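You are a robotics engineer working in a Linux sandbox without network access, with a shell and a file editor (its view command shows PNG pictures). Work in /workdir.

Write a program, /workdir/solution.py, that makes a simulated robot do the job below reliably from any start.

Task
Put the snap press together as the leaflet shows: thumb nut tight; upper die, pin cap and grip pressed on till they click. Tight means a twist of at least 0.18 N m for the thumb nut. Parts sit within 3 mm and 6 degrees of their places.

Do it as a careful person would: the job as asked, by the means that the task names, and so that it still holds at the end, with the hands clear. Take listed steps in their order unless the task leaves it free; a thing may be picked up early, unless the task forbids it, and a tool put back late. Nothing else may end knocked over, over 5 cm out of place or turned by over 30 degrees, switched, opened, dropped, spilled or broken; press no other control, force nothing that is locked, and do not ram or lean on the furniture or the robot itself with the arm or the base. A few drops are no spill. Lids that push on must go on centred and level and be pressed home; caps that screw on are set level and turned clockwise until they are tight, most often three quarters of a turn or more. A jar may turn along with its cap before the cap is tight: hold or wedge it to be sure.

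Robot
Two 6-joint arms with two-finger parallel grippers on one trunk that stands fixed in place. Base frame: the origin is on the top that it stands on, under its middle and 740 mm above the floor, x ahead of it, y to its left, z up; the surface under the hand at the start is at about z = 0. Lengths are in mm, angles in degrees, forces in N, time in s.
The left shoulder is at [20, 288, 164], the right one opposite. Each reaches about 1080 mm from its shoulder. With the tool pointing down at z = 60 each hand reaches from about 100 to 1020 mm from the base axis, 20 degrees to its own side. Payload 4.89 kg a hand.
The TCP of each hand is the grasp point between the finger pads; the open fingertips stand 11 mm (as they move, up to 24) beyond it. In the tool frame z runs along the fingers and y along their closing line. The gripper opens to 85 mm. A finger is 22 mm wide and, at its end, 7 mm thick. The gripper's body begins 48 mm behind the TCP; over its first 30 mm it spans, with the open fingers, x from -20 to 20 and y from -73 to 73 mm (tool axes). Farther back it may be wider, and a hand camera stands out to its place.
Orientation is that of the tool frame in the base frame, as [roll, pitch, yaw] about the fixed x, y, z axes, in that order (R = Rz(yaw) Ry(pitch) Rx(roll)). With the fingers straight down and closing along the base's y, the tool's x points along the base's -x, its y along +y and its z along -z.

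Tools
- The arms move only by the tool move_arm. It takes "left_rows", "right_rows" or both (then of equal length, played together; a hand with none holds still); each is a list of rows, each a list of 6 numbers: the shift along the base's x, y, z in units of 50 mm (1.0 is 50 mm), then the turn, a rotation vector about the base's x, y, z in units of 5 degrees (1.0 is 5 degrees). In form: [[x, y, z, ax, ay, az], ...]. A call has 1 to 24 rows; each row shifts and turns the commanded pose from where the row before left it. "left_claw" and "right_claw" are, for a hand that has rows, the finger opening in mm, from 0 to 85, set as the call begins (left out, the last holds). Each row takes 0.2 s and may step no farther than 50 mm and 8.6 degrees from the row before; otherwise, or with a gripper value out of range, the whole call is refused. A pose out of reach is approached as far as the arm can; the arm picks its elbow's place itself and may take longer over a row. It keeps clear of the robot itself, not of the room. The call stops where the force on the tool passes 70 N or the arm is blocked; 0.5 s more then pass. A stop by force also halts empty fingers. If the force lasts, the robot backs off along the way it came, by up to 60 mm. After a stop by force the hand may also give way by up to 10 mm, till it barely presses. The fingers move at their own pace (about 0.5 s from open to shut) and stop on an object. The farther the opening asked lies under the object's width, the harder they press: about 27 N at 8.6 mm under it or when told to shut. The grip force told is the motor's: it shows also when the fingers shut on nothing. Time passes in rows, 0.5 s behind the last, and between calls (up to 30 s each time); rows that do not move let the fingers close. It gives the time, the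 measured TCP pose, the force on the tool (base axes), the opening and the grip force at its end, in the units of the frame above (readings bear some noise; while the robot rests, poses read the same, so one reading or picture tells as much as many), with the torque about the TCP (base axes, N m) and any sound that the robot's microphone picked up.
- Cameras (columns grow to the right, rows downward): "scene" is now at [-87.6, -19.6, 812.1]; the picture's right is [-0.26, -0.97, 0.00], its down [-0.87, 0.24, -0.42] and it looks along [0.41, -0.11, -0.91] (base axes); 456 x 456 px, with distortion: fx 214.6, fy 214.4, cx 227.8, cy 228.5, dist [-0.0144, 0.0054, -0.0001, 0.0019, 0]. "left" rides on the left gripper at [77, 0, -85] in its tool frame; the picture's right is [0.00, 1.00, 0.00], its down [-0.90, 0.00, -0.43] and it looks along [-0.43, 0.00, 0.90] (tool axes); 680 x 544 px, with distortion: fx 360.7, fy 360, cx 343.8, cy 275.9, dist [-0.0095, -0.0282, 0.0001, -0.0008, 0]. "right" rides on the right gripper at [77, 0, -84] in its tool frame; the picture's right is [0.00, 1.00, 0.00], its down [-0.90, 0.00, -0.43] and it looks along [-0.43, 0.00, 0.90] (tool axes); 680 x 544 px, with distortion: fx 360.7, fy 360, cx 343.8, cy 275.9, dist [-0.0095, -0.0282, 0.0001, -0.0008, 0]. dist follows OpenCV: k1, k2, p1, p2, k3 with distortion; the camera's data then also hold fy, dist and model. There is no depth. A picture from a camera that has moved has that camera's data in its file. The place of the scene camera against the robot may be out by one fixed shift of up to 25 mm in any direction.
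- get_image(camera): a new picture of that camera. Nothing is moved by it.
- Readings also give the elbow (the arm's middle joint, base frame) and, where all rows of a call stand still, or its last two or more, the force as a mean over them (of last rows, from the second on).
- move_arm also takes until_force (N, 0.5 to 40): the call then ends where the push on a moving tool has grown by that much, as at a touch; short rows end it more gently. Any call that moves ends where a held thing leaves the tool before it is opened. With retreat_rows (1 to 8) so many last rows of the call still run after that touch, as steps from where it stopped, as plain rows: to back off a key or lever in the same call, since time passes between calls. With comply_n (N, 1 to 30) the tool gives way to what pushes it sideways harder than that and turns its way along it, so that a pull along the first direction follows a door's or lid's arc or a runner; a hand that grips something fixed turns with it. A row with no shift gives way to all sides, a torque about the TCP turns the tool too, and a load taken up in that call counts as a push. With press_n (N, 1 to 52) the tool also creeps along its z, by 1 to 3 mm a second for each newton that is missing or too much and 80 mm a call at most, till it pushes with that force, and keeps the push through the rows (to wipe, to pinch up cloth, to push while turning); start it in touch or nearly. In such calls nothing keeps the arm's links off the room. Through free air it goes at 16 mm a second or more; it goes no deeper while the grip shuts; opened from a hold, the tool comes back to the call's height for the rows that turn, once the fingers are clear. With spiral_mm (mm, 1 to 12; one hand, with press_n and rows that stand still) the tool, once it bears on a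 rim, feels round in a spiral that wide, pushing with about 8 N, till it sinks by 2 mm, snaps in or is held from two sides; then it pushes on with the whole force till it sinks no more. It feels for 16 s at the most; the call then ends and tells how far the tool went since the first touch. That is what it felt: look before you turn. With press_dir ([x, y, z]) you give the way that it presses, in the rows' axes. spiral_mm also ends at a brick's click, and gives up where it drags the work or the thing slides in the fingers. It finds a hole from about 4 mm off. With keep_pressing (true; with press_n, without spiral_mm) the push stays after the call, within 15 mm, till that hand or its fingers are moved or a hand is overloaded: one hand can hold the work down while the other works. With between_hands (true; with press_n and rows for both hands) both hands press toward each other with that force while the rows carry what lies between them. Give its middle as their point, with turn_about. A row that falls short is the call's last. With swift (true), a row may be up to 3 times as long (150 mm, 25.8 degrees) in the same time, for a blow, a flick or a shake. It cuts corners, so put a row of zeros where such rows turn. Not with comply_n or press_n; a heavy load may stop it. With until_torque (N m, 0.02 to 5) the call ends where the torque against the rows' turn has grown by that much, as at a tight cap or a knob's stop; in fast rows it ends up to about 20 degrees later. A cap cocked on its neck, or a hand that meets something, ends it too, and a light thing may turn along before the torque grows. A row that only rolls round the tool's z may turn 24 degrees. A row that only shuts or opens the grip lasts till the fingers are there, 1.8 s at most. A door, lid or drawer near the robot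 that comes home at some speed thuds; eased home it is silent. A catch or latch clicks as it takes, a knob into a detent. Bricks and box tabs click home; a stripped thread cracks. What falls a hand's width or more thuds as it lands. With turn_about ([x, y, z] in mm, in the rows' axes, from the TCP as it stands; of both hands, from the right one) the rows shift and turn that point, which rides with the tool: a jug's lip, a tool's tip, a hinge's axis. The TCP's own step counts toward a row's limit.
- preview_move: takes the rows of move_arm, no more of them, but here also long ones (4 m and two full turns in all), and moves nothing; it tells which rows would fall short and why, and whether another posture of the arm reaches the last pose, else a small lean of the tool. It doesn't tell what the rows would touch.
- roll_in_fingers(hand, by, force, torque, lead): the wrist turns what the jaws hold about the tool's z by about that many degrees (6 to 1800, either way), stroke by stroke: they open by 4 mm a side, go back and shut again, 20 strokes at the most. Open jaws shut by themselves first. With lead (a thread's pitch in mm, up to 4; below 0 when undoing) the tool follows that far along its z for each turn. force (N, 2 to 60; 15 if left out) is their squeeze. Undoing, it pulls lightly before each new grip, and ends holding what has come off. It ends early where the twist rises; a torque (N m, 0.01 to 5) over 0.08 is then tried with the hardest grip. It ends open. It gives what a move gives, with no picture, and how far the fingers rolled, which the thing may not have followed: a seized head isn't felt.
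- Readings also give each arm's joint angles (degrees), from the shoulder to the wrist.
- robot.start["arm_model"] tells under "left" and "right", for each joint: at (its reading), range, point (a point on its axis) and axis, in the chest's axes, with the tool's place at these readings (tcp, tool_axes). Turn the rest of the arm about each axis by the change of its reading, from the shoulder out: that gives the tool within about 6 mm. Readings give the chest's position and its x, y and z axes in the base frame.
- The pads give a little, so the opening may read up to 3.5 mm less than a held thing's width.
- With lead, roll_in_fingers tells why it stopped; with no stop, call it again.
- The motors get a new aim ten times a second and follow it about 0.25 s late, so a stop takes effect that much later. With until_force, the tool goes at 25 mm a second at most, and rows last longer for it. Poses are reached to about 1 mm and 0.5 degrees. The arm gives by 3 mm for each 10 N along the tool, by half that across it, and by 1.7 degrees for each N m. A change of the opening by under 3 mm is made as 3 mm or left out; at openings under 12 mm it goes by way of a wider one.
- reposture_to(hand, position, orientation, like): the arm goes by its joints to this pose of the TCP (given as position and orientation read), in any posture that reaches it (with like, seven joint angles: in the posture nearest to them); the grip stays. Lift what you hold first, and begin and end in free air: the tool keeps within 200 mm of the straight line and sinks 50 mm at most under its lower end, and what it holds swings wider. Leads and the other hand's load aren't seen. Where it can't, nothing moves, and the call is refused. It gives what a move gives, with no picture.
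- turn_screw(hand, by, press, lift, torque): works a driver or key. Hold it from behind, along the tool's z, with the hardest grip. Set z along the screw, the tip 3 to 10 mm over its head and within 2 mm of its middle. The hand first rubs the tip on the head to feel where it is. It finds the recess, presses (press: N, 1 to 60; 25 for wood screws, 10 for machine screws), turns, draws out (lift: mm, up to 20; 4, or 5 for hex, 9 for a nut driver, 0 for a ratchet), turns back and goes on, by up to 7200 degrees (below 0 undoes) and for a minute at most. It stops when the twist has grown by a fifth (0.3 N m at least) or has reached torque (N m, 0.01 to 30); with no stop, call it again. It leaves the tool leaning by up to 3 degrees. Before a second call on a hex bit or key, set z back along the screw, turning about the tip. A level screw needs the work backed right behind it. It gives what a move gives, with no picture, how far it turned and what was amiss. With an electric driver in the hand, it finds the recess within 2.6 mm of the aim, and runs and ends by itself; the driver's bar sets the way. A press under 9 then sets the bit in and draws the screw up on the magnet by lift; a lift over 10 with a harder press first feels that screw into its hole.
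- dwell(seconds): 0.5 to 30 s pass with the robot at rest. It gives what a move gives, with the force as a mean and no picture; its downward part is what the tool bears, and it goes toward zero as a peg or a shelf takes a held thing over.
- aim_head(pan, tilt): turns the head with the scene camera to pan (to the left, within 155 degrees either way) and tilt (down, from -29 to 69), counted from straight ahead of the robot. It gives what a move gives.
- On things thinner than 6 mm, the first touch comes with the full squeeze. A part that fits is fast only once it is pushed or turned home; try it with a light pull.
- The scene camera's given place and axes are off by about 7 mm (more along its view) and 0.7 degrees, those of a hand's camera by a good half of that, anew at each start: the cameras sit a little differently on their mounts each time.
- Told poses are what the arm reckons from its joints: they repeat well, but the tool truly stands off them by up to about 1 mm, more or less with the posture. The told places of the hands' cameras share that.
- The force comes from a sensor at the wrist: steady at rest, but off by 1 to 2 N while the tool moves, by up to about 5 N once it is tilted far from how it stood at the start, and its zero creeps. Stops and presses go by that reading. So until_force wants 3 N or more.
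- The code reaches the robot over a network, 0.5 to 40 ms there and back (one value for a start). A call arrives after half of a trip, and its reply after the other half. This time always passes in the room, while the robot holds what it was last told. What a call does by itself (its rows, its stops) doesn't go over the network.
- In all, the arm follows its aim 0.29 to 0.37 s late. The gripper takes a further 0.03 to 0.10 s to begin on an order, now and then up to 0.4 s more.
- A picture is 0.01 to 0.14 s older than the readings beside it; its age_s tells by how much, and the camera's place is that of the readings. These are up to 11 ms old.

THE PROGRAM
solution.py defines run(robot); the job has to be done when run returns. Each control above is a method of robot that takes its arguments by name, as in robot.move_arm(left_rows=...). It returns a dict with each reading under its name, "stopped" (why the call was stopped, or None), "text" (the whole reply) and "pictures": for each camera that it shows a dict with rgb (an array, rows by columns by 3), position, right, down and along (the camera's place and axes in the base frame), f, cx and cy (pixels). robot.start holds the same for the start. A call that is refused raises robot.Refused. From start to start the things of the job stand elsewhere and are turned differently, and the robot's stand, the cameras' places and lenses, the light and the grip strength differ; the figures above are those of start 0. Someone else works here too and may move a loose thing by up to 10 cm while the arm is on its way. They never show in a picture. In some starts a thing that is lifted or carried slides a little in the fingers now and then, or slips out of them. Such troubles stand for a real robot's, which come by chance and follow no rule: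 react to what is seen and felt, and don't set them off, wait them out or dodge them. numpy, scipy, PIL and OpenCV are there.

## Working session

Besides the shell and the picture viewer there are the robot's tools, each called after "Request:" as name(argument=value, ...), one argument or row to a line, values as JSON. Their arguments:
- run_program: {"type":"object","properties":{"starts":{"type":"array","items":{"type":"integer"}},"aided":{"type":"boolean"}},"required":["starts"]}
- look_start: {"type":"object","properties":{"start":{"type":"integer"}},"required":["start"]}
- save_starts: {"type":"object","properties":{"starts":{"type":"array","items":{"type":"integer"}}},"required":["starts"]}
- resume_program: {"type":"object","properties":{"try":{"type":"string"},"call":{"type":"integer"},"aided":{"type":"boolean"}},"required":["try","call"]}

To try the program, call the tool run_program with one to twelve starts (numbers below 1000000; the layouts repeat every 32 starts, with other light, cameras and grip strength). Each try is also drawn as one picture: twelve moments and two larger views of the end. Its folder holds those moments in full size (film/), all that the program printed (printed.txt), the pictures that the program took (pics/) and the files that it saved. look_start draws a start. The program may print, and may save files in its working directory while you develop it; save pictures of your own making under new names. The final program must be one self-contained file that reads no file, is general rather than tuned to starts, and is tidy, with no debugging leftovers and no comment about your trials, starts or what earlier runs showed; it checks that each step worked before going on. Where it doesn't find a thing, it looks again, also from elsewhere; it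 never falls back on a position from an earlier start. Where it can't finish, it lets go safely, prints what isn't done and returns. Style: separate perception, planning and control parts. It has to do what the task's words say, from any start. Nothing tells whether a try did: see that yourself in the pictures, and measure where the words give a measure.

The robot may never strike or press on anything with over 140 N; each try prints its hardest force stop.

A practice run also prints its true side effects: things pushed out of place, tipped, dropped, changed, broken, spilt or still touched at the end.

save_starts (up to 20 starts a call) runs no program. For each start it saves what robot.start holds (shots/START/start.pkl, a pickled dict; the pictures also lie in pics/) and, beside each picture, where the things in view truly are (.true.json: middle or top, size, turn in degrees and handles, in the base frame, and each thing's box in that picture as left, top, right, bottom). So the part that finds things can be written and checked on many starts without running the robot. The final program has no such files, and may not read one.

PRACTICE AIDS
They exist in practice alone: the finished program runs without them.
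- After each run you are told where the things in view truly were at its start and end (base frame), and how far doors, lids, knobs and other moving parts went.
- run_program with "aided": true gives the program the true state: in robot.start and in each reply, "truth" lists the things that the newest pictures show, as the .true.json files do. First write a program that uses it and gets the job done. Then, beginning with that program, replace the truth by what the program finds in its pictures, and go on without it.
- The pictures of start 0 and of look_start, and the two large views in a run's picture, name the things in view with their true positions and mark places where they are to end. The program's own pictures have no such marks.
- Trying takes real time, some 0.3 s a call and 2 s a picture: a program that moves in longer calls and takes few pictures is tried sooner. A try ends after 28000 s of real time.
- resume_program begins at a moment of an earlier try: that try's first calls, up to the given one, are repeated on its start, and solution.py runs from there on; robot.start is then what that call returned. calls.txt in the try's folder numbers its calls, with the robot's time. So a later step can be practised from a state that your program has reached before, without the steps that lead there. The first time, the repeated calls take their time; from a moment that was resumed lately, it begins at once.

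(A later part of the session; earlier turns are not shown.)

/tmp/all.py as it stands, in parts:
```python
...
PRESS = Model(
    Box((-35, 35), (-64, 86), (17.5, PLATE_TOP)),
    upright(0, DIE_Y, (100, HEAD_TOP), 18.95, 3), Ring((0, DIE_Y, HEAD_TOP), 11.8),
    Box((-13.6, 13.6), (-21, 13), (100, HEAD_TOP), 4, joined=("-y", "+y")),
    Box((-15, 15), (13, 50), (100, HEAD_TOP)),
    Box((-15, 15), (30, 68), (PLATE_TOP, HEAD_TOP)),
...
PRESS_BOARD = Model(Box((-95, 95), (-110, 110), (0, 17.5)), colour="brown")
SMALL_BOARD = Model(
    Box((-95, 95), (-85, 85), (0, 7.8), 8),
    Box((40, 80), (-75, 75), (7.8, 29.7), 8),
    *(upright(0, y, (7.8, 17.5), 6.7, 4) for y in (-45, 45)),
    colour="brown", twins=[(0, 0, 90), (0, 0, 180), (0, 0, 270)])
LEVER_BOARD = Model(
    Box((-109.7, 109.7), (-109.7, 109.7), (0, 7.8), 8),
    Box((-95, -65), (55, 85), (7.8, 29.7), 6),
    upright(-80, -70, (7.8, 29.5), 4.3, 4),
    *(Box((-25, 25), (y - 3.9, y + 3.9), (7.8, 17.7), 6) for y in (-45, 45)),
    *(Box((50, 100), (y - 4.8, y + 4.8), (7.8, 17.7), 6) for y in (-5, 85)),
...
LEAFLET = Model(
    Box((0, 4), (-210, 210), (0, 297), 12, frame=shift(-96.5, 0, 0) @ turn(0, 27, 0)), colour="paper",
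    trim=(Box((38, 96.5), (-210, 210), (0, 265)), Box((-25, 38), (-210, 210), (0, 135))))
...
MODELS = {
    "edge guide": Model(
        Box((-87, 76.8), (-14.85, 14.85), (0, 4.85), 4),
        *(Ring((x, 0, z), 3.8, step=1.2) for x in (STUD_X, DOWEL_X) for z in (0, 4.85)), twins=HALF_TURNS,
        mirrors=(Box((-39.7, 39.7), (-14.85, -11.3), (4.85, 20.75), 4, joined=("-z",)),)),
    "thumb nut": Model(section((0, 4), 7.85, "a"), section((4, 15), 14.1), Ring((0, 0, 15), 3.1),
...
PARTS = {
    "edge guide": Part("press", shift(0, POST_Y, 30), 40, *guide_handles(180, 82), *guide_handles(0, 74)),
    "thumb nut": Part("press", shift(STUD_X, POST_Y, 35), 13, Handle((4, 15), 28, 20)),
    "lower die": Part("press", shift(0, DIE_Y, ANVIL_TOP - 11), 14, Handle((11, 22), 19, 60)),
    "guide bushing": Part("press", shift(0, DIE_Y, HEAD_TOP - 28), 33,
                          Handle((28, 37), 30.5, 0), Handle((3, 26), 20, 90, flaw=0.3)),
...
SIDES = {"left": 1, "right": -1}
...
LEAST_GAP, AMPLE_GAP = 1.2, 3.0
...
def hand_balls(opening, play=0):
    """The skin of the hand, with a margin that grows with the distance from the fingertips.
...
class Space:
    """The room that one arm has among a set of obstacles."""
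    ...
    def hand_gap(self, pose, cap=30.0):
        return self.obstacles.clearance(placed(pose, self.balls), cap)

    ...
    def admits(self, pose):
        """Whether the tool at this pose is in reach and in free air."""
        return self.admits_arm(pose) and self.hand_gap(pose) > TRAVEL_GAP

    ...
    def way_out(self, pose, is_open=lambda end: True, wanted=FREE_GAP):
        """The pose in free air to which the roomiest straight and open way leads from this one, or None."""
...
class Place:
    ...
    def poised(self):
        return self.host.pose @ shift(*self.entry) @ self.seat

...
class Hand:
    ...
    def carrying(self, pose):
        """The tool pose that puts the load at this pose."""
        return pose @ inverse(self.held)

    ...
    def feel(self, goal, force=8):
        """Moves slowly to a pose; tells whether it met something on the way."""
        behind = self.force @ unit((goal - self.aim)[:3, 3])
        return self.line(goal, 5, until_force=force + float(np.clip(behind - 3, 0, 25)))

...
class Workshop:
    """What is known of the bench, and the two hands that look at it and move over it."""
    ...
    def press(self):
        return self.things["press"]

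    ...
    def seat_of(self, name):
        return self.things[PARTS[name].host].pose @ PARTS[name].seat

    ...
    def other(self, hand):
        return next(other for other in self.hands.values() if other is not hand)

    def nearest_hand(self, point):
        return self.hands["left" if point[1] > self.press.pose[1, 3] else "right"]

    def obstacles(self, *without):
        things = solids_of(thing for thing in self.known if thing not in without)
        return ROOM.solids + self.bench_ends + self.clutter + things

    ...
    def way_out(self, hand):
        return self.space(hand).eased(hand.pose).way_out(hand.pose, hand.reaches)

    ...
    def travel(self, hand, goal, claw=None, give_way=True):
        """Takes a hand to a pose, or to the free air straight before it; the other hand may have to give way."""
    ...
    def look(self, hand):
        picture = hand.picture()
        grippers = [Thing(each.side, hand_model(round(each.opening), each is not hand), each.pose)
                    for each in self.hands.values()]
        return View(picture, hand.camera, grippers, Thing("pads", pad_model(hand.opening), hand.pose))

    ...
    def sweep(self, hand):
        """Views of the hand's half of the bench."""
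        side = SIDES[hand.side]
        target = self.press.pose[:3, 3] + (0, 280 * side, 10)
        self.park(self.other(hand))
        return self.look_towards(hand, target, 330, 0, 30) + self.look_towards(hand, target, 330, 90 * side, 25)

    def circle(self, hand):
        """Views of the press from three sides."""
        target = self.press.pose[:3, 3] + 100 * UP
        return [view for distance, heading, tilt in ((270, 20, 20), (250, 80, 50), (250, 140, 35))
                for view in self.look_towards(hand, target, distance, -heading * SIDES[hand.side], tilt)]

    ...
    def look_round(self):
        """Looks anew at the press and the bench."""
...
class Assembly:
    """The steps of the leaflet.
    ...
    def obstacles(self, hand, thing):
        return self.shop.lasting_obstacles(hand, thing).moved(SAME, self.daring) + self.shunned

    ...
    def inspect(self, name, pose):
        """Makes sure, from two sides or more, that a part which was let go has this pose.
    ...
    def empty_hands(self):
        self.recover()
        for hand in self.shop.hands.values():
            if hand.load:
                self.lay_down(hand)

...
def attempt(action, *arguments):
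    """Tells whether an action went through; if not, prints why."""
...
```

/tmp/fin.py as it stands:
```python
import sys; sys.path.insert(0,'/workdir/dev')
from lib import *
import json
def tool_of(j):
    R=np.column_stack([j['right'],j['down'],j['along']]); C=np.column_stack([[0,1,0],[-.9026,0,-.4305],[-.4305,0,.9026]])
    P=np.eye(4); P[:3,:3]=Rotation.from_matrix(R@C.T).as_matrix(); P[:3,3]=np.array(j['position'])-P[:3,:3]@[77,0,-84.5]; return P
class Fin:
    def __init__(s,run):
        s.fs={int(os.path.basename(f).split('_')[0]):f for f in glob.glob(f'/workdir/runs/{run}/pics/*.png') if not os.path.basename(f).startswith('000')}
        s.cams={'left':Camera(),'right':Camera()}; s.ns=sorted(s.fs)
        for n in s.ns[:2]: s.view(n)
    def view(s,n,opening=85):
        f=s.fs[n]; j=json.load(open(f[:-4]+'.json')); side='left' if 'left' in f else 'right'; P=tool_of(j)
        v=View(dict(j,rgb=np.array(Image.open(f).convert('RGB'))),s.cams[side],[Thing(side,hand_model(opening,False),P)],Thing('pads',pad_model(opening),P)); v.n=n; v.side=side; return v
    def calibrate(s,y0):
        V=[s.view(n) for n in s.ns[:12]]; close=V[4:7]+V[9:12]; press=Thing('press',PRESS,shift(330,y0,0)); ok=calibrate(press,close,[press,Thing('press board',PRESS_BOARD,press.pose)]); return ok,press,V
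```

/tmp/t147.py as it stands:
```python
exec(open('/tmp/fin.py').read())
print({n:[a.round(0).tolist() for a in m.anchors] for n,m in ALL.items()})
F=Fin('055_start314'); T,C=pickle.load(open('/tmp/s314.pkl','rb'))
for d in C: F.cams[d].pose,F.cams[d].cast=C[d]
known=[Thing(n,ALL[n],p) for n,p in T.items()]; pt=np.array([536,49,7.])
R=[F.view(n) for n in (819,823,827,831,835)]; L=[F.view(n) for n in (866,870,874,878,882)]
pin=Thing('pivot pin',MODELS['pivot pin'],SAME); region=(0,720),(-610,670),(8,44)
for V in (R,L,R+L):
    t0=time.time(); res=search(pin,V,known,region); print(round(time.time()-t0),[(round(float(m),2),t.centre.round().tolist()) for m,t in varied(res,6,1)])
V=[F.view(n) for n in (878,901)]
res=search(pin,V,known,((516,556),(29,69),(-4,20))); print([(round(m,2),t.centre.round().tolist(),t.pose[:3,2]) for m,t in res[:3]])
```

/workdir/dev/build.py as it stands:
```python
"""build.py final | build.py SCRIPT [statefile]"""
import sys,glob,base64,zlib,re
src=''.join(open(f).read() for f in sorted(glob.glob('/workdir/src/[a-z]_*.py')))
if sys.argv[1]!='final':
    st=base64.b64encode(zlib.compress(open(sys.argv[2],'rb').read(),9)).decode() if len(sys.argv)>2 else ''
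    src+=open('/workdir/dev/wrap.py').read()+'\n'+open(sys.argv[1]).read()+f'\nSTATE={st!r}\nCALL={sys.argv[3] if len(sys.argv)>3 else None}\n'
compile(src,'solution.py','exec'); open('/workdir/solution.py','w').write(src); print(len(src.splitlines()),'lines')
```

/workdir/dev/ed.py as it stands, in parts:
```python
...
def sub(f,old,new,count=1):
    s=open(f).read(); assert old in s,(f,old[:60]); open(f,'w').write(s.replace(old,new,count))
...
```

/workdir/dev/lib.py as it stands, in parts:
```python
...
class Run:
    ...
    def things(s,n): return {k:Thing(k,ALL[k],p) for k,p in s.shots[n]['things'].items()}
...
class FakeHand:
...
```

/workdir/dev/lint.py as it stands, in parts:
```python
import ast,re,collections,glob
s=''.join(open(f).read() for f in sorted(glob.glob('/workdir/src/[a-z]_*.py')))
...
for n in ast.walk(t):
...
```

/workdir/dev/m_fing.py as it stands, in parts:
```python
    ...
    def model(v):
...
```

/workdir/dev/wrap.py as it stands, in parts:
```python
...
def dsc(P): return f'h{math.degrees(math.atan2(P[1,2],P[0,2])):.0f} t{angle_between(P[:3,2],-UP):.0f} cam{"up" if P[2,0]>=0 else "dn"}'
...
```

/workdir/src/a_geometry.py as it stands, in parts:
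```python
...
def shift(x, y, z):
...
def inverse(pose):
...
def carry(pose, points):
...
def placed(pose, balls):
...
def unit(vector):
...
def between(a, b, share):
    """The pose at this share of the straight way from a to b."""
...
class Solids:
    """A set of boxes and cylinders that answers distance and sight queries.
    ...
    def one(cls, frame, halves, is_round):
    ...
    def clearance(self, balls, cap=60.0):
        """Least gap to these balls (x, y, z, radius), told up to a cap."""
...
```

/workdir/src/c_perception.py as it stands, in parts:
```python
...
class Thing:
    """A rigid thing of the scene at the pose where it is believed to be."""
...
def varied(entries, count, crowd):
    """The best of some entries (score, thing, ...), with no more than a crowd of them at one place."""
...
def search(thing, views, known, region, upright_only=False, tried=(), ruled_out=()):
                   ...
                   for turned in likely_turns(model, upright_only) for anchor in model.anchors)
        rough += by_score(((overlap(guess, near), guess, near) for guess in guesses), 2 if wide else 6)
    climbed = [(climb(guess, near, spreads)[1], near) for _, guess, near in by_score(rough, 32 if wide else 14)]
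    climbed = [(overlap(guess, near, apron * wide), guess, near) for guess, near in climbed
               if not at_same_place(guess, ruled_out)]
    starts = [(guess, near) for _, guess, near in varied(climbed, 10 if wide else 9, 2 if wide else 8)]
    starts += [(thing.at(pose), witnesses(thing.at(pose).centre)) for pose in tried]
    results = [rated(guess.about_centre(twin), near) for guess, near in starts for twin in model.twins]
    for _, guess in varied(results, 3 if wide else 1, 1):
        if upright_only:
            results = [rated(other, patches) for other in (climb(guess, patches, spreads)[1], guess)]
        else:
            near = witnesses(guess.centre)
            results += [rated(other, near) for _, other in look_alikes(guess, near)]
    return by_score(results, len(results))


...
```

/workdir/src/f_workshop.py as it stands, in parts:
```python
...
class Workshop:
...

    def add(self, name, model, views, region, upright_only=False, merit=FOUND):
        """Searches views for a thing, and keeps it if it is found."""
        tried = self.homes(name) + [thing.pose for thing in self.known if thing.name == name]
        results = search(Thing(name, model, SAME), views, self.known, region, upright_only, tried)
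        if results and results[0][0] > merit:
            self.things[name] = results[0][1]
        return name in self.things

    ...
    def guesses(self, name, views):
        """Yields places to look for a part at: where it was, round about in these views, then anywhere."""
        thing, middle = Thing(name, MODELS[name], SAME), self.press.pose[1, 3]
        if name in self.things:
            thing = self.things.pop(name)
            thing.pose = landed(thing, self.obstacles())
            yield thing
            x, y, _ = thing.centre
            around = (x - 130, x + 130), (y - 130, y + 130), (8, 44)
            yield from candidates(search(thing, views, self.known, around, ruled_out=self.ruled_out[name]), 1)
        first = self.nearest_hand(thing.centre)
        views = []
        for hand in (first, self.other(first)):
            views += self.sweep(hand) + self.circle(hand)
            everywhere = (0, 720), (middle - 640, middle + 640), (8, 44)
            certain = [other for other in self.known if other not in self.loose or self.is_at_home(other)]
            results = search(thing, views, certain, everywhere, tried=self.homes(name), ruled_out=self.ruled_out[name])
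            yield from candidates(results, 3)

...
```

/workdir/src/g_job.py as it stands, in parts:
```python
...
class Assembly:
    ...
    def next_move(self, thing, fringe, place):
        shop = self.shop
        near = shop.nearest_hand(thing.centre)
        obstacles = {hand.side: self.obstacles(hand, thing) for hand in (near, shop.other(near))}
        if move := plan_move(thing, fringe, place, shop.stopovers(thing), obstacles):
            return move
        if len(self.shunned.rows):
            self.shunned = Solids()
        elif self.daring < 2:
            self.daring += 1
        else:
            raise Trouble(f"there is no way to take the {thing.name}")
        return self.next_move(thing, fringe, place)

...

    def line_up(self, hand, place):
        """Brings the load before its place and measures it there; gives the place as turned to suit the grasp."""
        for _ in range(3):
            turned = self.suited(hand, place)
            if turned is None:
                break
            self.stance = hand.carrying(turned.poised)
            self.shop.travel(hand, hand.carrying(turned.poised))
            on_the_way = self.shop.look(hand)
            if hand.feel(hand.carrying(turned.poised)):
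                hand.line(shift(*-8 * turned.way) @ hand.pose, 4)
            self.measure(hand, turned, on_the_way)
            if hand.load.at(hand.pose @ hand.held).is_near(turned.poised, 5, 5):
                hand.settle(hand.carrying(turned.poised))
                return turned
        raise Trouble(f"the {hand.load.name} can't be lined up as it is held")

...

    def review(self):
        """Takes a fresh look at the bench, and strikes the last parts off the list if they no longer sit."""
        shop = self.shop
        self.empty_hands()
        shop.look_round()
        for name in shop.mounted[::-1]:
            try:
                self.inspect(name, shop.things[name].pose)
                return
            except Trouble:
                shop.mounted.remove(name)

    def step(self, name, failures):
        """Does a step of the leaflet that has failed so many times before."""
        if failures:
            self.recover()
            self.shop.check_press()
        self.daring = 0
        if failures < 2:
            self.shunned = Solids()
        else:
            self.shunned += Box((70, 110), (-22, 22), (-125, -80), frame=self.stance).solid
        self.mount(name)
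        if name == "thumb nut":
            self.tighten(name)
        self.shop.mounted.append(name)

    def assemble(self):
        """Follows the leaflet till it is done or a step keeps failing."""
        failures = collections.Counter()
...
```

```bash
cd /workdir && cat > /tmp/e3.py <<'E'
exec(open('/workdir/dev/ed.py').read())
sub(C,"varied(results, 3 if wide else 1, 1)","varied(results, 5 if wide else 1, 1)")
sub(F,'''        first = self.nearest_hand(thing.centre)
        views = []
        for hand in (first, self.other(first)):
            views += self.sweep(hand) + self.circle(hand)
            everywhere = (0, 720), (middle - 640, middle + 640), (8, 44)
''','''        for views in self.overviews(self.nearest_hand(thing.centre)):
            everywhere = (0, 720), (middle - 640, middle + 640), (8, 44)
''')
sub(F,'''    def add(self, name, model''','''    def overviews(self, first):
        """Yields views of the whole bench: those of one hand, those of the other, then all together."""
        together = []
        for hand in (first, self.other(first)):
            views = self.sweep(hand) + self.circle(hand)
            together += views
            yield views
        yield together

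    def add(self, name, model''')
sub(G,'''    def line_up(self, hand, place):''','''    def staging(self, hand, poised):
        """The tool pose to make for before this one.

        A fingertip that passes the lower die sideways would lever it out, so the upper die is brought in lengthwise.
        """
        if hand.load.name != "upper die":
            return poised
        short = shift(*-6 * unit(poised[:3, 2] * (1, 1, 0))) @ poised
        space = Space(hand.side, self.obstacles(hand, hand.load), hand.opening,
                      load=placed(hand.held, hand.load.model.balls))
        before = space.way_out(short)
        return short if space.hand_gap(short) > LEAST_GAP and before is not None and space.admits(before) else poised

    def line_up(self, hand, place):''')
sub(G,'''            self.stance = hand.carrying(turned.poised)
            self.shop.travel(hand, hand.carrying(turned.poised))
            on_the_way = self.shop.look(hand)
            if hand.feel(hand.carrying(turned.poised)):
''','''            self.stance = hand.carrying(turned.poised)
            staging = self.staging(hand, self.stance)
            self.shop.travel(hand, staging)
            on_the_way = self.shop.look(hand)
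            if hand.feel(staging) or staging is not self.stance and hand.feel(self.stance):
''')
sub(G,'''    def review(self):''','''    def still_sits(self, name):
        """Tells whether a mounted part is still at its place; if not, strikes it off the list."""
        if attempt(self.inspect, name, self.shop.things[name].pose):
            return True
        self.shop.mounted.remove(name)
        return False

    def review(self):''')
sub(G,'''        shop = self.shop
        self.empty_hands()
        shop.look_round()
        for name in shop.mounted[::-1]:
            try:
                self.inspect(name, shop.things[name].pose)
                return
            except Trouble:
                shop.mounted.remove(name)
''','''        self.empty_hands()
        self.shop.look_round()
        for name in self.shop.mounted[::-1]:
            if self.still_sits(name):
                return
''')
sub(G,'''        self.shop.mounted.append(name)
''','''        self.shop.mounted.append(name)
        if name == "upper die":
            self.still_sits("lower die")
''')
E
python3 /tmp/e3.py; python3 dev/lint.py; cat dev/ed.py; cat > /tmp/t148.py <<'E'
exec(open('/tmp/fin.py').read())
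Y={300:30,301:-120,302:30,303:30,304:30,305:-70,306:30,307:30,308:30,309:-120,310:30,311:30,312:-70,313:30,314:30,315:-20,316:-20,317:-70,318:30,319:30}
for d in sorted(glob.glob('/workdir/runs/05[45]_*')):
    s=int(d[-3:]); y0=Y[s]; fs=sorted(glob.glob(d+'/pics/*.json'),key=lambda f:int(os.path.basename(f).split('_')[0]))
    fs=[f for f in fs if int(os.path.basename(f).split('_')[0])>520]
    for f in fs:
        P=tool_of(json.load(open(f))); side='left' if 'left' in f else 'right'
        if np.linalg.norm(carry(P,(0,0,18))-(329,y0-35,69))<14: break
    sh=Workshop.__new__(Workshop); press=Thing('press',PRESS,shift(329,y0,-1)); sh.things={'press':press,'press board':Thing('press board',PRESS_BOARD,press.pose),'leaflet':Thing('leaflet',LEAFLET,shift(617,y0-230,0)),
       'small board':Thing('small board',SMALL_BOARD,shift(330,y0+245,0)),'lever board':Thing('lever board',LEVER_BOARD,shift(340,y0-275,0))}; sh.clutter=Solids(); sh.mounted=[]
    for n in list(PARTS)[:7]: sh.things[n]=Thing(n,MODELS[n],sh.seat_of(n))
    die=sh.things['upper die']; die.pose=shift(0,0,-8.5)@die.pose
    sh.hands={q:FakeHand(q,P,14) for q in SIDES}; h=sh.hands[side]; h.load=die; h.held=inverse(P)@die.pose
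    j=Assembly(sh); st=j.staging(h,P); sp=Space(side,j.obstacles(h,die),14,load=placed(h.held,die.model.balls)); low=sh.things['lower die'].solids
    out=[]
    for Q in (P,st):
        b=sp.way_out(Q)
        out.append('none' if b is None else f'{(Q-b)[:3,3].round()} gap {sp.hand_gap(Q):.1f} die {min(low.clearance(placed(between(b,Q,u),hand_balls(14))) for u in np.linspace(0,1,40)):.1f}')
    print(s,side,dsc(P),st is not P,*out,sep=' | ')
E
OMP_NUM_THREADS=1 python3 /tmp/t148.py; OMP_NUM_THREADS=1 python3 /tmp/t147.py | tail -4
```

```text
unused ['run']
local unused contour {'eye'}
import re
def sub(f,old,new,count=1):
    s=open(f).read(); assert old in s,(f,old[:60]); open(f,'w').write(s.replace(old,new,count))
def cut(f,a,b,new):
    s=open(f).read(); i=s.index(a); j=s.index(b,i+1) if b else len(s); open(f,'w').write(s[:i]+new+s[j:])
A,B,C,D,E,F,G=(f'/workdir/src/{n}.py' for n in('a_geometry','b_models','c_perception','d_planning','e_control','f_workshop','g_job'))
W='/workdir/dev/wrap.py'
300 | right | h20 t49 camdn | True | [38. 13.  0.] gap 2.1 die 2.1 | [28. 10.  0.] gap 2.5 die 5.6
301 | left | h-160 t55 camup | True | [-84. -31.   0.] gap 0.4 die 0.4 | [-45. -17. -15.] gap 2.5 die 5.8
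302 | left | h-21 t54 camdn | True | [103. -39.   0.] gap 1.6 die 1.6 | [ 53. -20. -19.] gap 2.5 die 6.3
303 | right | h141 t49 camdn | True | [-31.  25.   0.] gap 0.7 die 0.7 | [-27.  22.   0.] gap 2.5 die 4.3
304 | right | h109 t50 camdn | True | [-13.  38.   0.] gap -0.1 die -0.1 | [-11.  33.   0.] gap 2.5 die 5.0
305 | left | h-160 t55 camup | True | [-85. -30.   0.] gap 4.1 die 4.1 | [-45. -16. -15.] gap 2.5 die 8.1
306 | right | h110 t51 camdn | True | [-14.  38.   0.] gap 0.5 die 0.5 | [-12.  33.   0.] gap 2.5 die 4.8
307 | right | h130 t50 camdn | True | [-26.  30.   0.] gap 1.9 die 1.9 | [-23.  27.   0.] gap 2.5 die 6.8
308 | right | h140 t50 camdn | True | [-31.  26.   0.] gap -0.3 die -0.3 | [-27.  23.   0.] gap 2.5 die 4.3
309 | right | h110 t50 camdn | True | [-14.  38.   0.] gap 1.2 die 1.2 | [-12.  33.   0.] gap 2.5 die 5.8
310 | right | h130 t55 camdn | True | [-26.  31.   0.] gap 2.4 die 2.4 | [-22.  27.   0.] gap 2.5 die 6.8
311 | right | h110 t50 camdn | True | [-14.  38.   0.] gap 3.4 die 3.4 | [-12.  33.   0.] gap 2.5 die 7.8
312 | right | h-9 t55 camdn | True | [20.  0.  0.] gap 2.2 die 2.2 | [ 0. 70.  0.] gap 2.5 die 3.1
313 | left | h-170 t55 camup | False | none | none
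314 | right | h110 t55 camdn | True | [-14.  38.   0.] gap 4.3 die 4.3 | [-12.  33.   0.] gap 2.5 die 8.7
315 | right | h130 t50 camdn | True | [-26.  31.   0.] gap 3.8 die 3.8 | [-22.  27.   0.] gap 2.5 die 8.5
316 | right | h130 t50 camdn | True | [-26.  30.   0.] gap 4.7 die 5.1 | [-23.  27.   0.] gap 2.5 die 9.2
317 | left | h-160 t55 camup | True | [-85. -30.   0.] gap 3.0 die 3.0 | [-45. -16. -15.] gap 2.5 die 7.3
318 | left | h-19 t58 camdn | True | [ 64. -22. -19.] gap 0.6 die 0.6 | [ 64. -22. -19.] gap 2.5 die 5.5
319 | left | h-160 t55 camdn | True | [-89. -33.   0.] gap 0.7 die 0.7 | [-45. -17. -15.] gap 2.5 die 5.0
6 [(0.34, [583.0, 678.0, 11.0]), (0.31, [281.0, -386.0, 19.0]), (0.29, [524.0, 293.0, 7.0]), (0.24, [493.0, 426.0, 2.0]), (0.23, [299.0, -416.0, 10.0]), (0.15, [308.0, -4.0, 10.0])]
6 [(0.49, [537.0, 48.0, 7.0]), (0.29, [270.0, -411.0, 8.0]), (0.28, [507.0, 690.0, 6.0]), (0.26, [518.0, -37.0, 14.0]), (0.18, [309.0, 113.0, 16.0]), (-0.09, [288.0, -377.0, 7.0])]
9 [(0.31, [274.0, -389.0, 21.0]), (0.27, [698.0, 667.0, 19.0]), (0.27, [534.0, 52.0, 13.0]), (0.23, [97.0, -396.0, 24.0]), (0.22, [107.0, 381.0, 21.0]), (0.1, [292.0, -421.0, 5.0])]
[(np.float64(0.48), [535.0, 49.0, 9.0], array([-0.5 , -0.85,  0.17])), (np.float64(0.48), [535.0, 49.0, 8.0], array([-0.49, -0.86,  0.16])), (np.float64(0.48), [535.0, 49.0, 9.0], array([-0.5 , -0.85,  0.17]))]
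```

```bash
cd /workdir; ls; python3 dev/lint.py; diff <(cat /tmp/src_bak13/*.py) <(cat src/*.py)
```

```text
dev
explore1.py
explore2.py
explore3.py
pics
runs
shots
solution.py
src
start0
tr.py
unused ['run']
local unused contour {'eye'}
348a349,354
>     def anchors(self):
>         """Where its patch in a picture may have its middle: at the centre, or at a head that lies far from that."""
>         head = max(self.hulls, key=lambda corners: np.ptp(corners[:, 0])).mean(0)
>         return [self.centre] + [head] * bool(self.is_round and np.linalg.norm(head - self.centre) > self.girth * 0.9)
> 
>     @functools.cached_property
1218,1219c1224,1225
<         guesses = (thing.at(shift(*spot) @ turned @ shift(*-model.centre))
<                    for turned in likely_turns(model, upright_only))
---
>         guesses = (thing.at(shift(*spot) @ turned @ shift(*-anchor))
>                    for turned in likely_turns(model, upright_only) for anchor in model.anchors)
1227c1233
<     for _, guess in varied(results, 3 if wide else 1, 1):
---
>     for _, guess in varied(results, 5 if wide else 1, 1):
2129a2136,2144
>     def overviews(self, first):
>         """Yields views of the whole bench: those of one hand, those of the other, then all together."""
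>         together = []
>         for hand in (first, self.other(first)):
>             views = self.sweep(hand) + self.circle(hand)
>             together += views
>             yield views
>         yield together
> 
2227,2230c2242
<         first = self.nearest_hand(thing.centre)
<         views = []
<         for hand in (first, self.other(first)):
<             views += self.sweep(hand) + self.circle(hand)
---
>         for views in self.overviews(self.nearest_hand(thing.centre)):
2490a2503,2515
>     def staging(self, hand, poised):
>         """The tool pose to make for before this one.
> 
>         A fingertip that passes the lower die sideways would lever it out, so the upper die is brought in lengthwise.
>         """
>         if hand.load.name != "upper die":
>             return poised
>         short = shift(*-6 * unit(poised[:3, 2] * (1, 1, 0))) @ poised
>         space = Space(hand.side, self.obstacles(hand, hand.load), hand.opening,
>                       load=placed(hand.held, hand.load.model.balls))
>         before = space.way_out(short)
>         return short if space.hand_gap(short) > LEAST_GAP and before is not None and space.admits(before) else poised
> 
2498c2523,2524
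<             self.shop.travel(hand, hand.carrying(turned.poised))
---
>             staging = self.staging(hand, self.stance)
>             self.shop.travel(hand, staging)
2500c2526
<             if hand.feel(hand.carrying(turned.poised)):
---
>             if hand.feel(staging) or staging is not self.stance and hand.feel(self.stance):
2697a2724,2730
>     def still_sits(self, name):
>         """Tells whether a mounted part is still at its place; if not, strikes it off the list."""
>         if attempt(self.inspect, name, self.shop.things[name].pose):
>             return True
>         self.shop.mounted.remove(name)
>         return False
> 
2700d2732
<         shop = self.shop
2702,2705c2734,2736
<         shop.look_round()
<         for name in shop.mounted[::-1]:
<             try:
<                 self.inspect(name, shop.things[name].pose)
---
>         self.shop.look_round()
>         for name in self.shop.mounted[::-1]:
>             if self.still_sits(name):
2707,2708d2737
<             except Trouble:
<                 shop.mounted.remove(name)
2723a2753,2754
>         if name == "upper die":
>             self.still_sits("lower die")
```

```bash
cd /workdir; cp -r src /tmp/src_bak14; python3 dev/build.py final; python3 -c "import ast;ast.parse(open('solution.py').read())"; wc solution.py; sed -n 2470,2800p solution.py
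```

```text
2791 lines
  2791  16151 131869 solution.py
        """
        shop, thing, host, known = self.shop, hand.load, place.host, self.shop.known
        shop.track_press(views, shop.other(hand))
        pinch = hand.pose @ shift(0, 0, fingertip(hand.opening) - 8)
        load = sightings(thing, views, known)
        earlier = on_the_way.carried_to(hand.pose, *load[0][1:])
        if len(edge_grades([earlier])) > 1.5 * len(edge_grades(load[:1])):
            load[0] = earlier
        follow_slip(thing, pinch, load)
        press, mate = shop.press.at(shop.press.pose), host.at(host.pose)
        seen = sightings(press, views, known) + load
        freedoms = [(thing, IN_FINGERS, pinch), (press, (1, 1, 0.5, 0.05, 0.05, 0.5))]
        if host is not shop.press:
            seen += sightings(mate, views, known)
            freedoms.append((mate, (0.7, 0.7, 0.7, 1.5, 1.5, 0 if host.model.is_round else 1.5), host.pose))
        fit(seen, freedoms + [(view, BETWEEN_ARMS) for view in views[1:]], (10, 6, 4, 3, 2, 2), place.poised[:3, 3])
        if sharpness(load) > SEEN_WELL:
            hand.held = inverse(hand.pose) @ thing.pose
            shop.move_press(press.pose)
            if host is not shop.press:
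                host.pose = mate.pose

    def measure(self, hand, place, on_the_way):
        """Has both hands look at the load by its place."""
        shop, thing = self.shop, hand.load
        views = [shop.look(hand)]
        at_seat = arm_solids(hand.side, hand.carrying(place.pose), hand.opening + RELEASE_PLAY)
        eyes = [thing.centre + hand.pose[:3, :3] @ way for way in ((1, 0, 0), (1, 0, 1), (0, 0, 1), (1, 0, -1))]
        for _ in range(2):
            views += shop.look_at(shop.other(hand), thing, eyes, (170, 210, 260), (75, 60, 45, 30), at_seat)
            eyes = [views[-1].eye]
        self.gauge(hand, place, views, on_the_way)

    def staging(self, hand, poised):
        """The tool pose to make for before this one.

        A fingertip that passes the lower die sideways would lever it out, so the upper die is brought in lengthwise.
        """
        if hand.load.name != "upper die":
            return poised
        short = shift(*-6 * unit(poised[:3, 2] * (1, 1, 0))) @ poised
        space = Space(hand.side, self.obstacles(hand, hand.load), hand.opening,
                      load=placed(hand.held, hand.load.model.balls))
        before = space.way_out(short)
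        return short if space.hand_gap(short) > LEAST_GAP and before is not None and space.admits(before) else poised

    def line_up(self, hand, place):
        """Brings the load before its place and measures it there; gives the place as turned to suit the grasp."""
        for _ in range(3):
            turned = self.suited(hand, place)
            if turned is None:
                break
            self.stance = hand.carrying(turned.poised)
            staging = self.staging(hand, self.stance)
            self.shop.travel(hand, staging)
            on_the_way = self.shop.look(hand)
            if hand.feel(staging) or staging is not self.stance and hand.feel(self.stance):
                hand.line(shift(*-8 * turned.way) @ hand.pose, 4)
            self.measure(hand, turned, on_the_way)
            if hand.load.at(hand.pose @ hand.held).is_near(turned.poised, 5, 5):
                hand.settle(hand.carrying(turned.poised))
                return turned
        raise Trouble(f"the {hand.load.name} can't be lined up as it is held")

    # --- Putting parts in

    def depth_left(self, hand, place):
        return (place.pose - hand.pose @ hand.held)[:3, 3] @ place.way

    def slide(self, hand, place, force=6):
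        """Moves the load along its way in till it meets something; gives how far it is from the seat."""
        hand.line(shift(*2.5 * place.way) @ hand.carrying(place.pose), 2.5, until_force=force)
        return self.depth_left(hand, place)

    def back_off(self, hand, place):
        """Draws the load back the way it went in; tells whether it came."""
        hand.aim = start = hand.pose
        stuck = hand.feel(shift(*(self.depth_left(hand, place) - np.linalg.norm(place.entry)) * place.way) @ start)
        if stuck:
            hand.line(start, 5)
        return not stuck

    def insert(self, hand, place):
        """Slides the load up to its seat; where it catches, it feels round for the way in."""
        play = SEAT_PLAYS.get(hand.load.name, SEAT_PLAY)
        for _ in range(4):
            caught = self.slide(hand, place)
            if caught < play:
                return
            hand.play([hand.aim] * 2, press_n=8, press_dir=place.way.tolist(), spiral_mm=3)
            left = self.depth_left(hand, place)
            if left > caught - 1.2:
                break
            place = place.at(shift(*left * place.way) @ hand.pose @ hand.held)
        if left > min(play + 1, SEAT_PLAY):
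            raise Trouble(f"the {hand.load.name} doesn't go in")

    def insert_lever(self, hand, place):
        """Lowers the lever into the fork; where it catches on a cheek, it tries a little to the side."""
        for aside in (0, 0.6, -0.6, 0, 1.1, -1.1, 1.6, -1.6, 2.1, -2.1):
            tried = place.at(place.pose @ shift(aside, 0, 0))
            hand.settle(hand.carrying(tried.poised))
            if self.slide(hand, tried, 4) < SEAT_PLAY:
                return
        raise Trouble("the press lever doesn't go in")

    def brace(self, hand, place):
        """Sets the other hand's shut fingertips behind what takes this one's load."""
        shop, helper = self.shop, self.shop.other(hand)
        obstacles = shop.space(helper).obstacles + arm_solids(hand.side, hand.carrying(place.pose), hand.opening)
        brace = next(self.braces(helper, hand.load.name, place, obstacles), None)
        if brace is None:
            raise Trouble(f"there is no room for both hands at the {hand.load.name}")
        poised = hand.aim
        helper.rest(1, claw=0)
        shop.travel(helper, brace)
        helper.creep(brace)
        if not np.allclose(hand.aim, poised):
            shop.travel(hand, poised, give_way=False)
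            hand.creep(poised)
        if not helper.line(shift(*-(BRACE_LEAD + 9) * place.way) @ brace, 1.5, until_force=3):
            raise Trouble(f"the {helper.side} hand has missed the {BACKS[hand.load.name][0]}")

    def press_home(self, hand, place):
        """Pushes the load on against the other hand till it clicks."""
        self.brace(hand, place)
        helper, way = self.shop.other(hand), place.way
        stay, free, clicks = helper.pose, hand.force, hand.clicks
        self.insert(hand, place)
        while hand.clicks == clicks and (free - hand.force) @ way < 36 and self.depth_left(hand, place) > -5:
            yielded = (helper.pose - stay)[:3, 3] @ way
            drive({hand: [shift(*way) @ hand.aim] * 3, helper: [shift(*-(0.5 + yielded) * way) @ helper.aim] * 3})
        if hand.clicks > clicks:
            self.clicked.add(hand.load.name)
        drive({hand: [hand.pose] * 2, helper: [shift(*share * way) @ stay for share in (0, 3)]})
        if hand.load.name not in self.clicked:
            raise Trouble(f"the {hand.load.name} doesn't click")

    def straighten(self, hand, lever):
        """Swings the lever, by the grip on it, into the middle of the play that it has in the fork."""
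        pivot = self.shop.seat_of(lever.name)
        x, y, _ = carry(inverse(pivot) @ hand.pose @ hand.held, hand.load.model.centre)
        hand.feel(pivot @ turn(0, 0, -math.degrees(math.atan2(x, -y))) @ inverse(pivot) @ hand.pose)
        lever.pose = pivot

    def inspect(self, name, pose):
        """Makes sure, from two sides or more, that a part which was let go has this pose.

        A long part has to show better than a round one: it may be right at one end only.
        """
        shop, thing = self.shop, self.shop.things[name]
        enough = SEEN_WELL if thing.model.is_round else SEEN_CLEARLY
        views, believed, on_press = [shop.look(hand) for hand in shop.hands.values()], thing.pose, shop.on_press(pose)
        for hand in (*shop.hands.values(), *shop.hands.values(), None):
            thing.pose, press = believed, shop.press.at(shop.press.pose)
            freedoms = [(thing, (2, 2, 2, 1.5, 1.5, 0 if thing.model.is_round else 1.5)), (press, (2, 2, 0, 0, 0, 1))]
            fit(sightings(thing, views, shop.known) + sightings(press, views, shop.known),
                freedoms + [(view, BETWEEN_ARMS) for view in views], (6, 4, 3, 2))
            seen = sightings(thing, views, shop.known)
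            sights = [view.eye - thing.centre for view, sighting in zip(views, seen) if sharpness([sighting]) > enough]
            if (any(20 < angle_between(*pair) < 160 for pair in itertools.combinations(sights, 2))
                    and sharpness(seen) > SEEN_WELL and self.is_at(thing, press.pose @ on_press)):
                shop.move_press(press.pose, but=name)
                return
            if hand:
                views += shop.look_at(hand, thing, [view.eye for view in views], tilts=(70, 50, 30))
        raise Trouble(f"the {name} doesn't sit at its place")

    def mount(self, name):
        """Puts a part on the press."""
        place = self.place_of(name)
        hand = self.fetch(name, place)
        if hand is None:
            return
        place = self.line_up(hand, place)
        put_in = self.press_home if name in BACKS else self.insert_lever if name == "press lever" else self.insert
        try:
            put_in(hand, place)
        except Trouble:
            if name in self.clicked or not hand.holds or not self.back_off(hand, place):
                self.release(hand)
            raise
        if name == "lever grip":
            self.straighten(hand, place.host)
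        self.release(hand)
        self.shop.withdraw(self.shop.other(hand))
        self.inspect(name, place.pose)

    # --- The thumb nut

    def stroke(self, hand, poses, twist):
        """Turns the nut through these poses and goes back.

        Gives the angle after which the twist was reached or the nut stood tight (infinite if neither),
        and how far aside the nut seems to be from where it was taken to be.
        """
        free = hand.force
        hand.grip()
        if abs(hand.opening - KNURL.width) > 3.5:
            hand.rest(1, claw=KNURL.width + RELEASE_PLAY)
            raise Trouble("the fingers missed the thumb nut")
        push = hand.force - free
        reached = hand.play(poses[1:], until_torque=twist)
        push, borne = push + hand.force, hand.twist
        hand.rest(1, claw=KNURL.width + RELEASE_PLAY)
        push, borne = push - hand.force, borne - hand.twist
        got_to = np.argmin([angle_between(pose[:3, 1], hand.pose[:3, 1]) for pose in poses])
        hand.play(poses[got_to::-1])
        angle = got_to * angle_between(poses[0][:3, 1], poses[1][:3, 1])
        return angle if reached or abs(borne) > TIGHT else math.inf, push * (0.06, 0.06, 0)

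    def tighten(self, name):
        """Screws the nut down till it resists from the start of a stroke, then firmly home."""
        shop = self.shop
        nut, seat = shop.things[name], shop.seat_of(name)
        shop.things["edge guide"].pose = shop.seat_of("edge guide")
        hand, poses = max(((hand, plan_stroke(hand.side, seat, self.obstacles(hand, nut)))
                           for hand in shop.hands.values()), key=lambda plan: len(plan[1]))
        if len(poses) < 7:
            self.shunned = Solids()
            raise Trouble(f"there is no room to turn the {name}")
        self.stance = poses[0]
        shop.travel(hand, poses[0], KNURL.width + RELEASE_PLAY)
        hand.creep(poses[0])
        resisted = 0
        for _ in range(4000 // (STROKE_STEP * (len(poses) - 1))):
            angle, aside = self.stroke(hand, poses, TIGHT)
            poses = [shift(*aside) @ pose for pose in poses]
            hand.play(poses[:1])
            resisted = resisted + 1 if angle < 40 else max(resisted - 1, 0)
            slow = [between(a, b, share / 4) for a, b in zip(poses[:6], poses[1:]) for share in range(4)]
            if angle < 40 and self.stroke(hand, slow, FIRM)[0] < math.inf or resisted == 5:
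                nut.pose = seat
                shop.withdraw(hand)
                self.inspect(name, seat)
                return
        raise Trouble(f"the {name} doesn't get tight")

    # --- The whole

    def recover(self):
        """Brings both hands into free air; they open on what they have lost or what holds fast."""
        for hand in self.shop.hands.values():
            hand.relax()
            if hand.load and not (hand.holds and attempt(self.shop.withdraw, hand)):
                self.release(hand)
            self.shop.withdraw(hand)

    def empty_hands(self):
        self.recover()
        for hand in self.shop.hands.values():
            if hand.load:
                self.lay_down(hand)

    def still_sits(self, name):
        """Tells whether a mounted part is still at its place; if not, strikes it off the list."""
        if attempt(self.inspect, name, self.shop.things[name].pose):
            return True
        self.shop.mounted.remove(name)
        return False

    def review(self):
        """Takes a fresh look at the bench, and strikes the last parts off the list if they no longer sit."""
        self.empty_hands()
        self.shop.look_round()
        for name in self.shop.mounted[::-1]:
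            if self.still_sits(name):
                return

    def step(self, name, failures):
        """Does a step of the leaflet that has failed so many times before."""
        if failures:
            self.recover()
            self.shop.check_press()
        self.daring = 0
        if failures < 2:
            self.shunned = Solids()
        else:
            self.shunned += Box((70, 110), (-22, 22), (-125, -80), frame=self.stance).solid
        self.mount(name)
        if name == "thumb nut":
            self.tighten(name)
        self.shop.mounted.append(name)
        if name == "upper die":
            self.still_sits("lower die")

    def assemble(self):
        """Follows the leaflet till it is done or a step keeps failing."""
        failures = collections.Counter()
        for name in iter(self.shop.next_part, None):
            if failures[name] == ATTEMPTS:
                return
            if not attempt(self.step, name, failures[name]):
                failures[name] += 1
                if failures[name] in (3, 6):
                    attempt(self.review)

    def stand_clear(self):
        """Puts down what is still held, and takes the hands away from the press."""
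        attempt(self.empty_hands)
        for hand in self.shop.hands.values():
            attempt(self.shop.park, hand)


def attempt(action, *arguments):
    """Tells whether an action went through; if not, prints why."""
    try:
        action(*arguments)
        return True
    except Exception as trouble:
        print(f"Trouble: {trouble}.")
        return False


def run(robot):
    shop = Workshop(robot)
    job = Assembly(shop)
    if any(attempt(shop.survey) for _ in range(3)):
        job.assemble()
        job.stand_clear()
    left = [name for name in PARTS if name not in shop.mounted]
    print("Not done: " + ", ".join(left) + "." if left else "The snap press is put together.")
```

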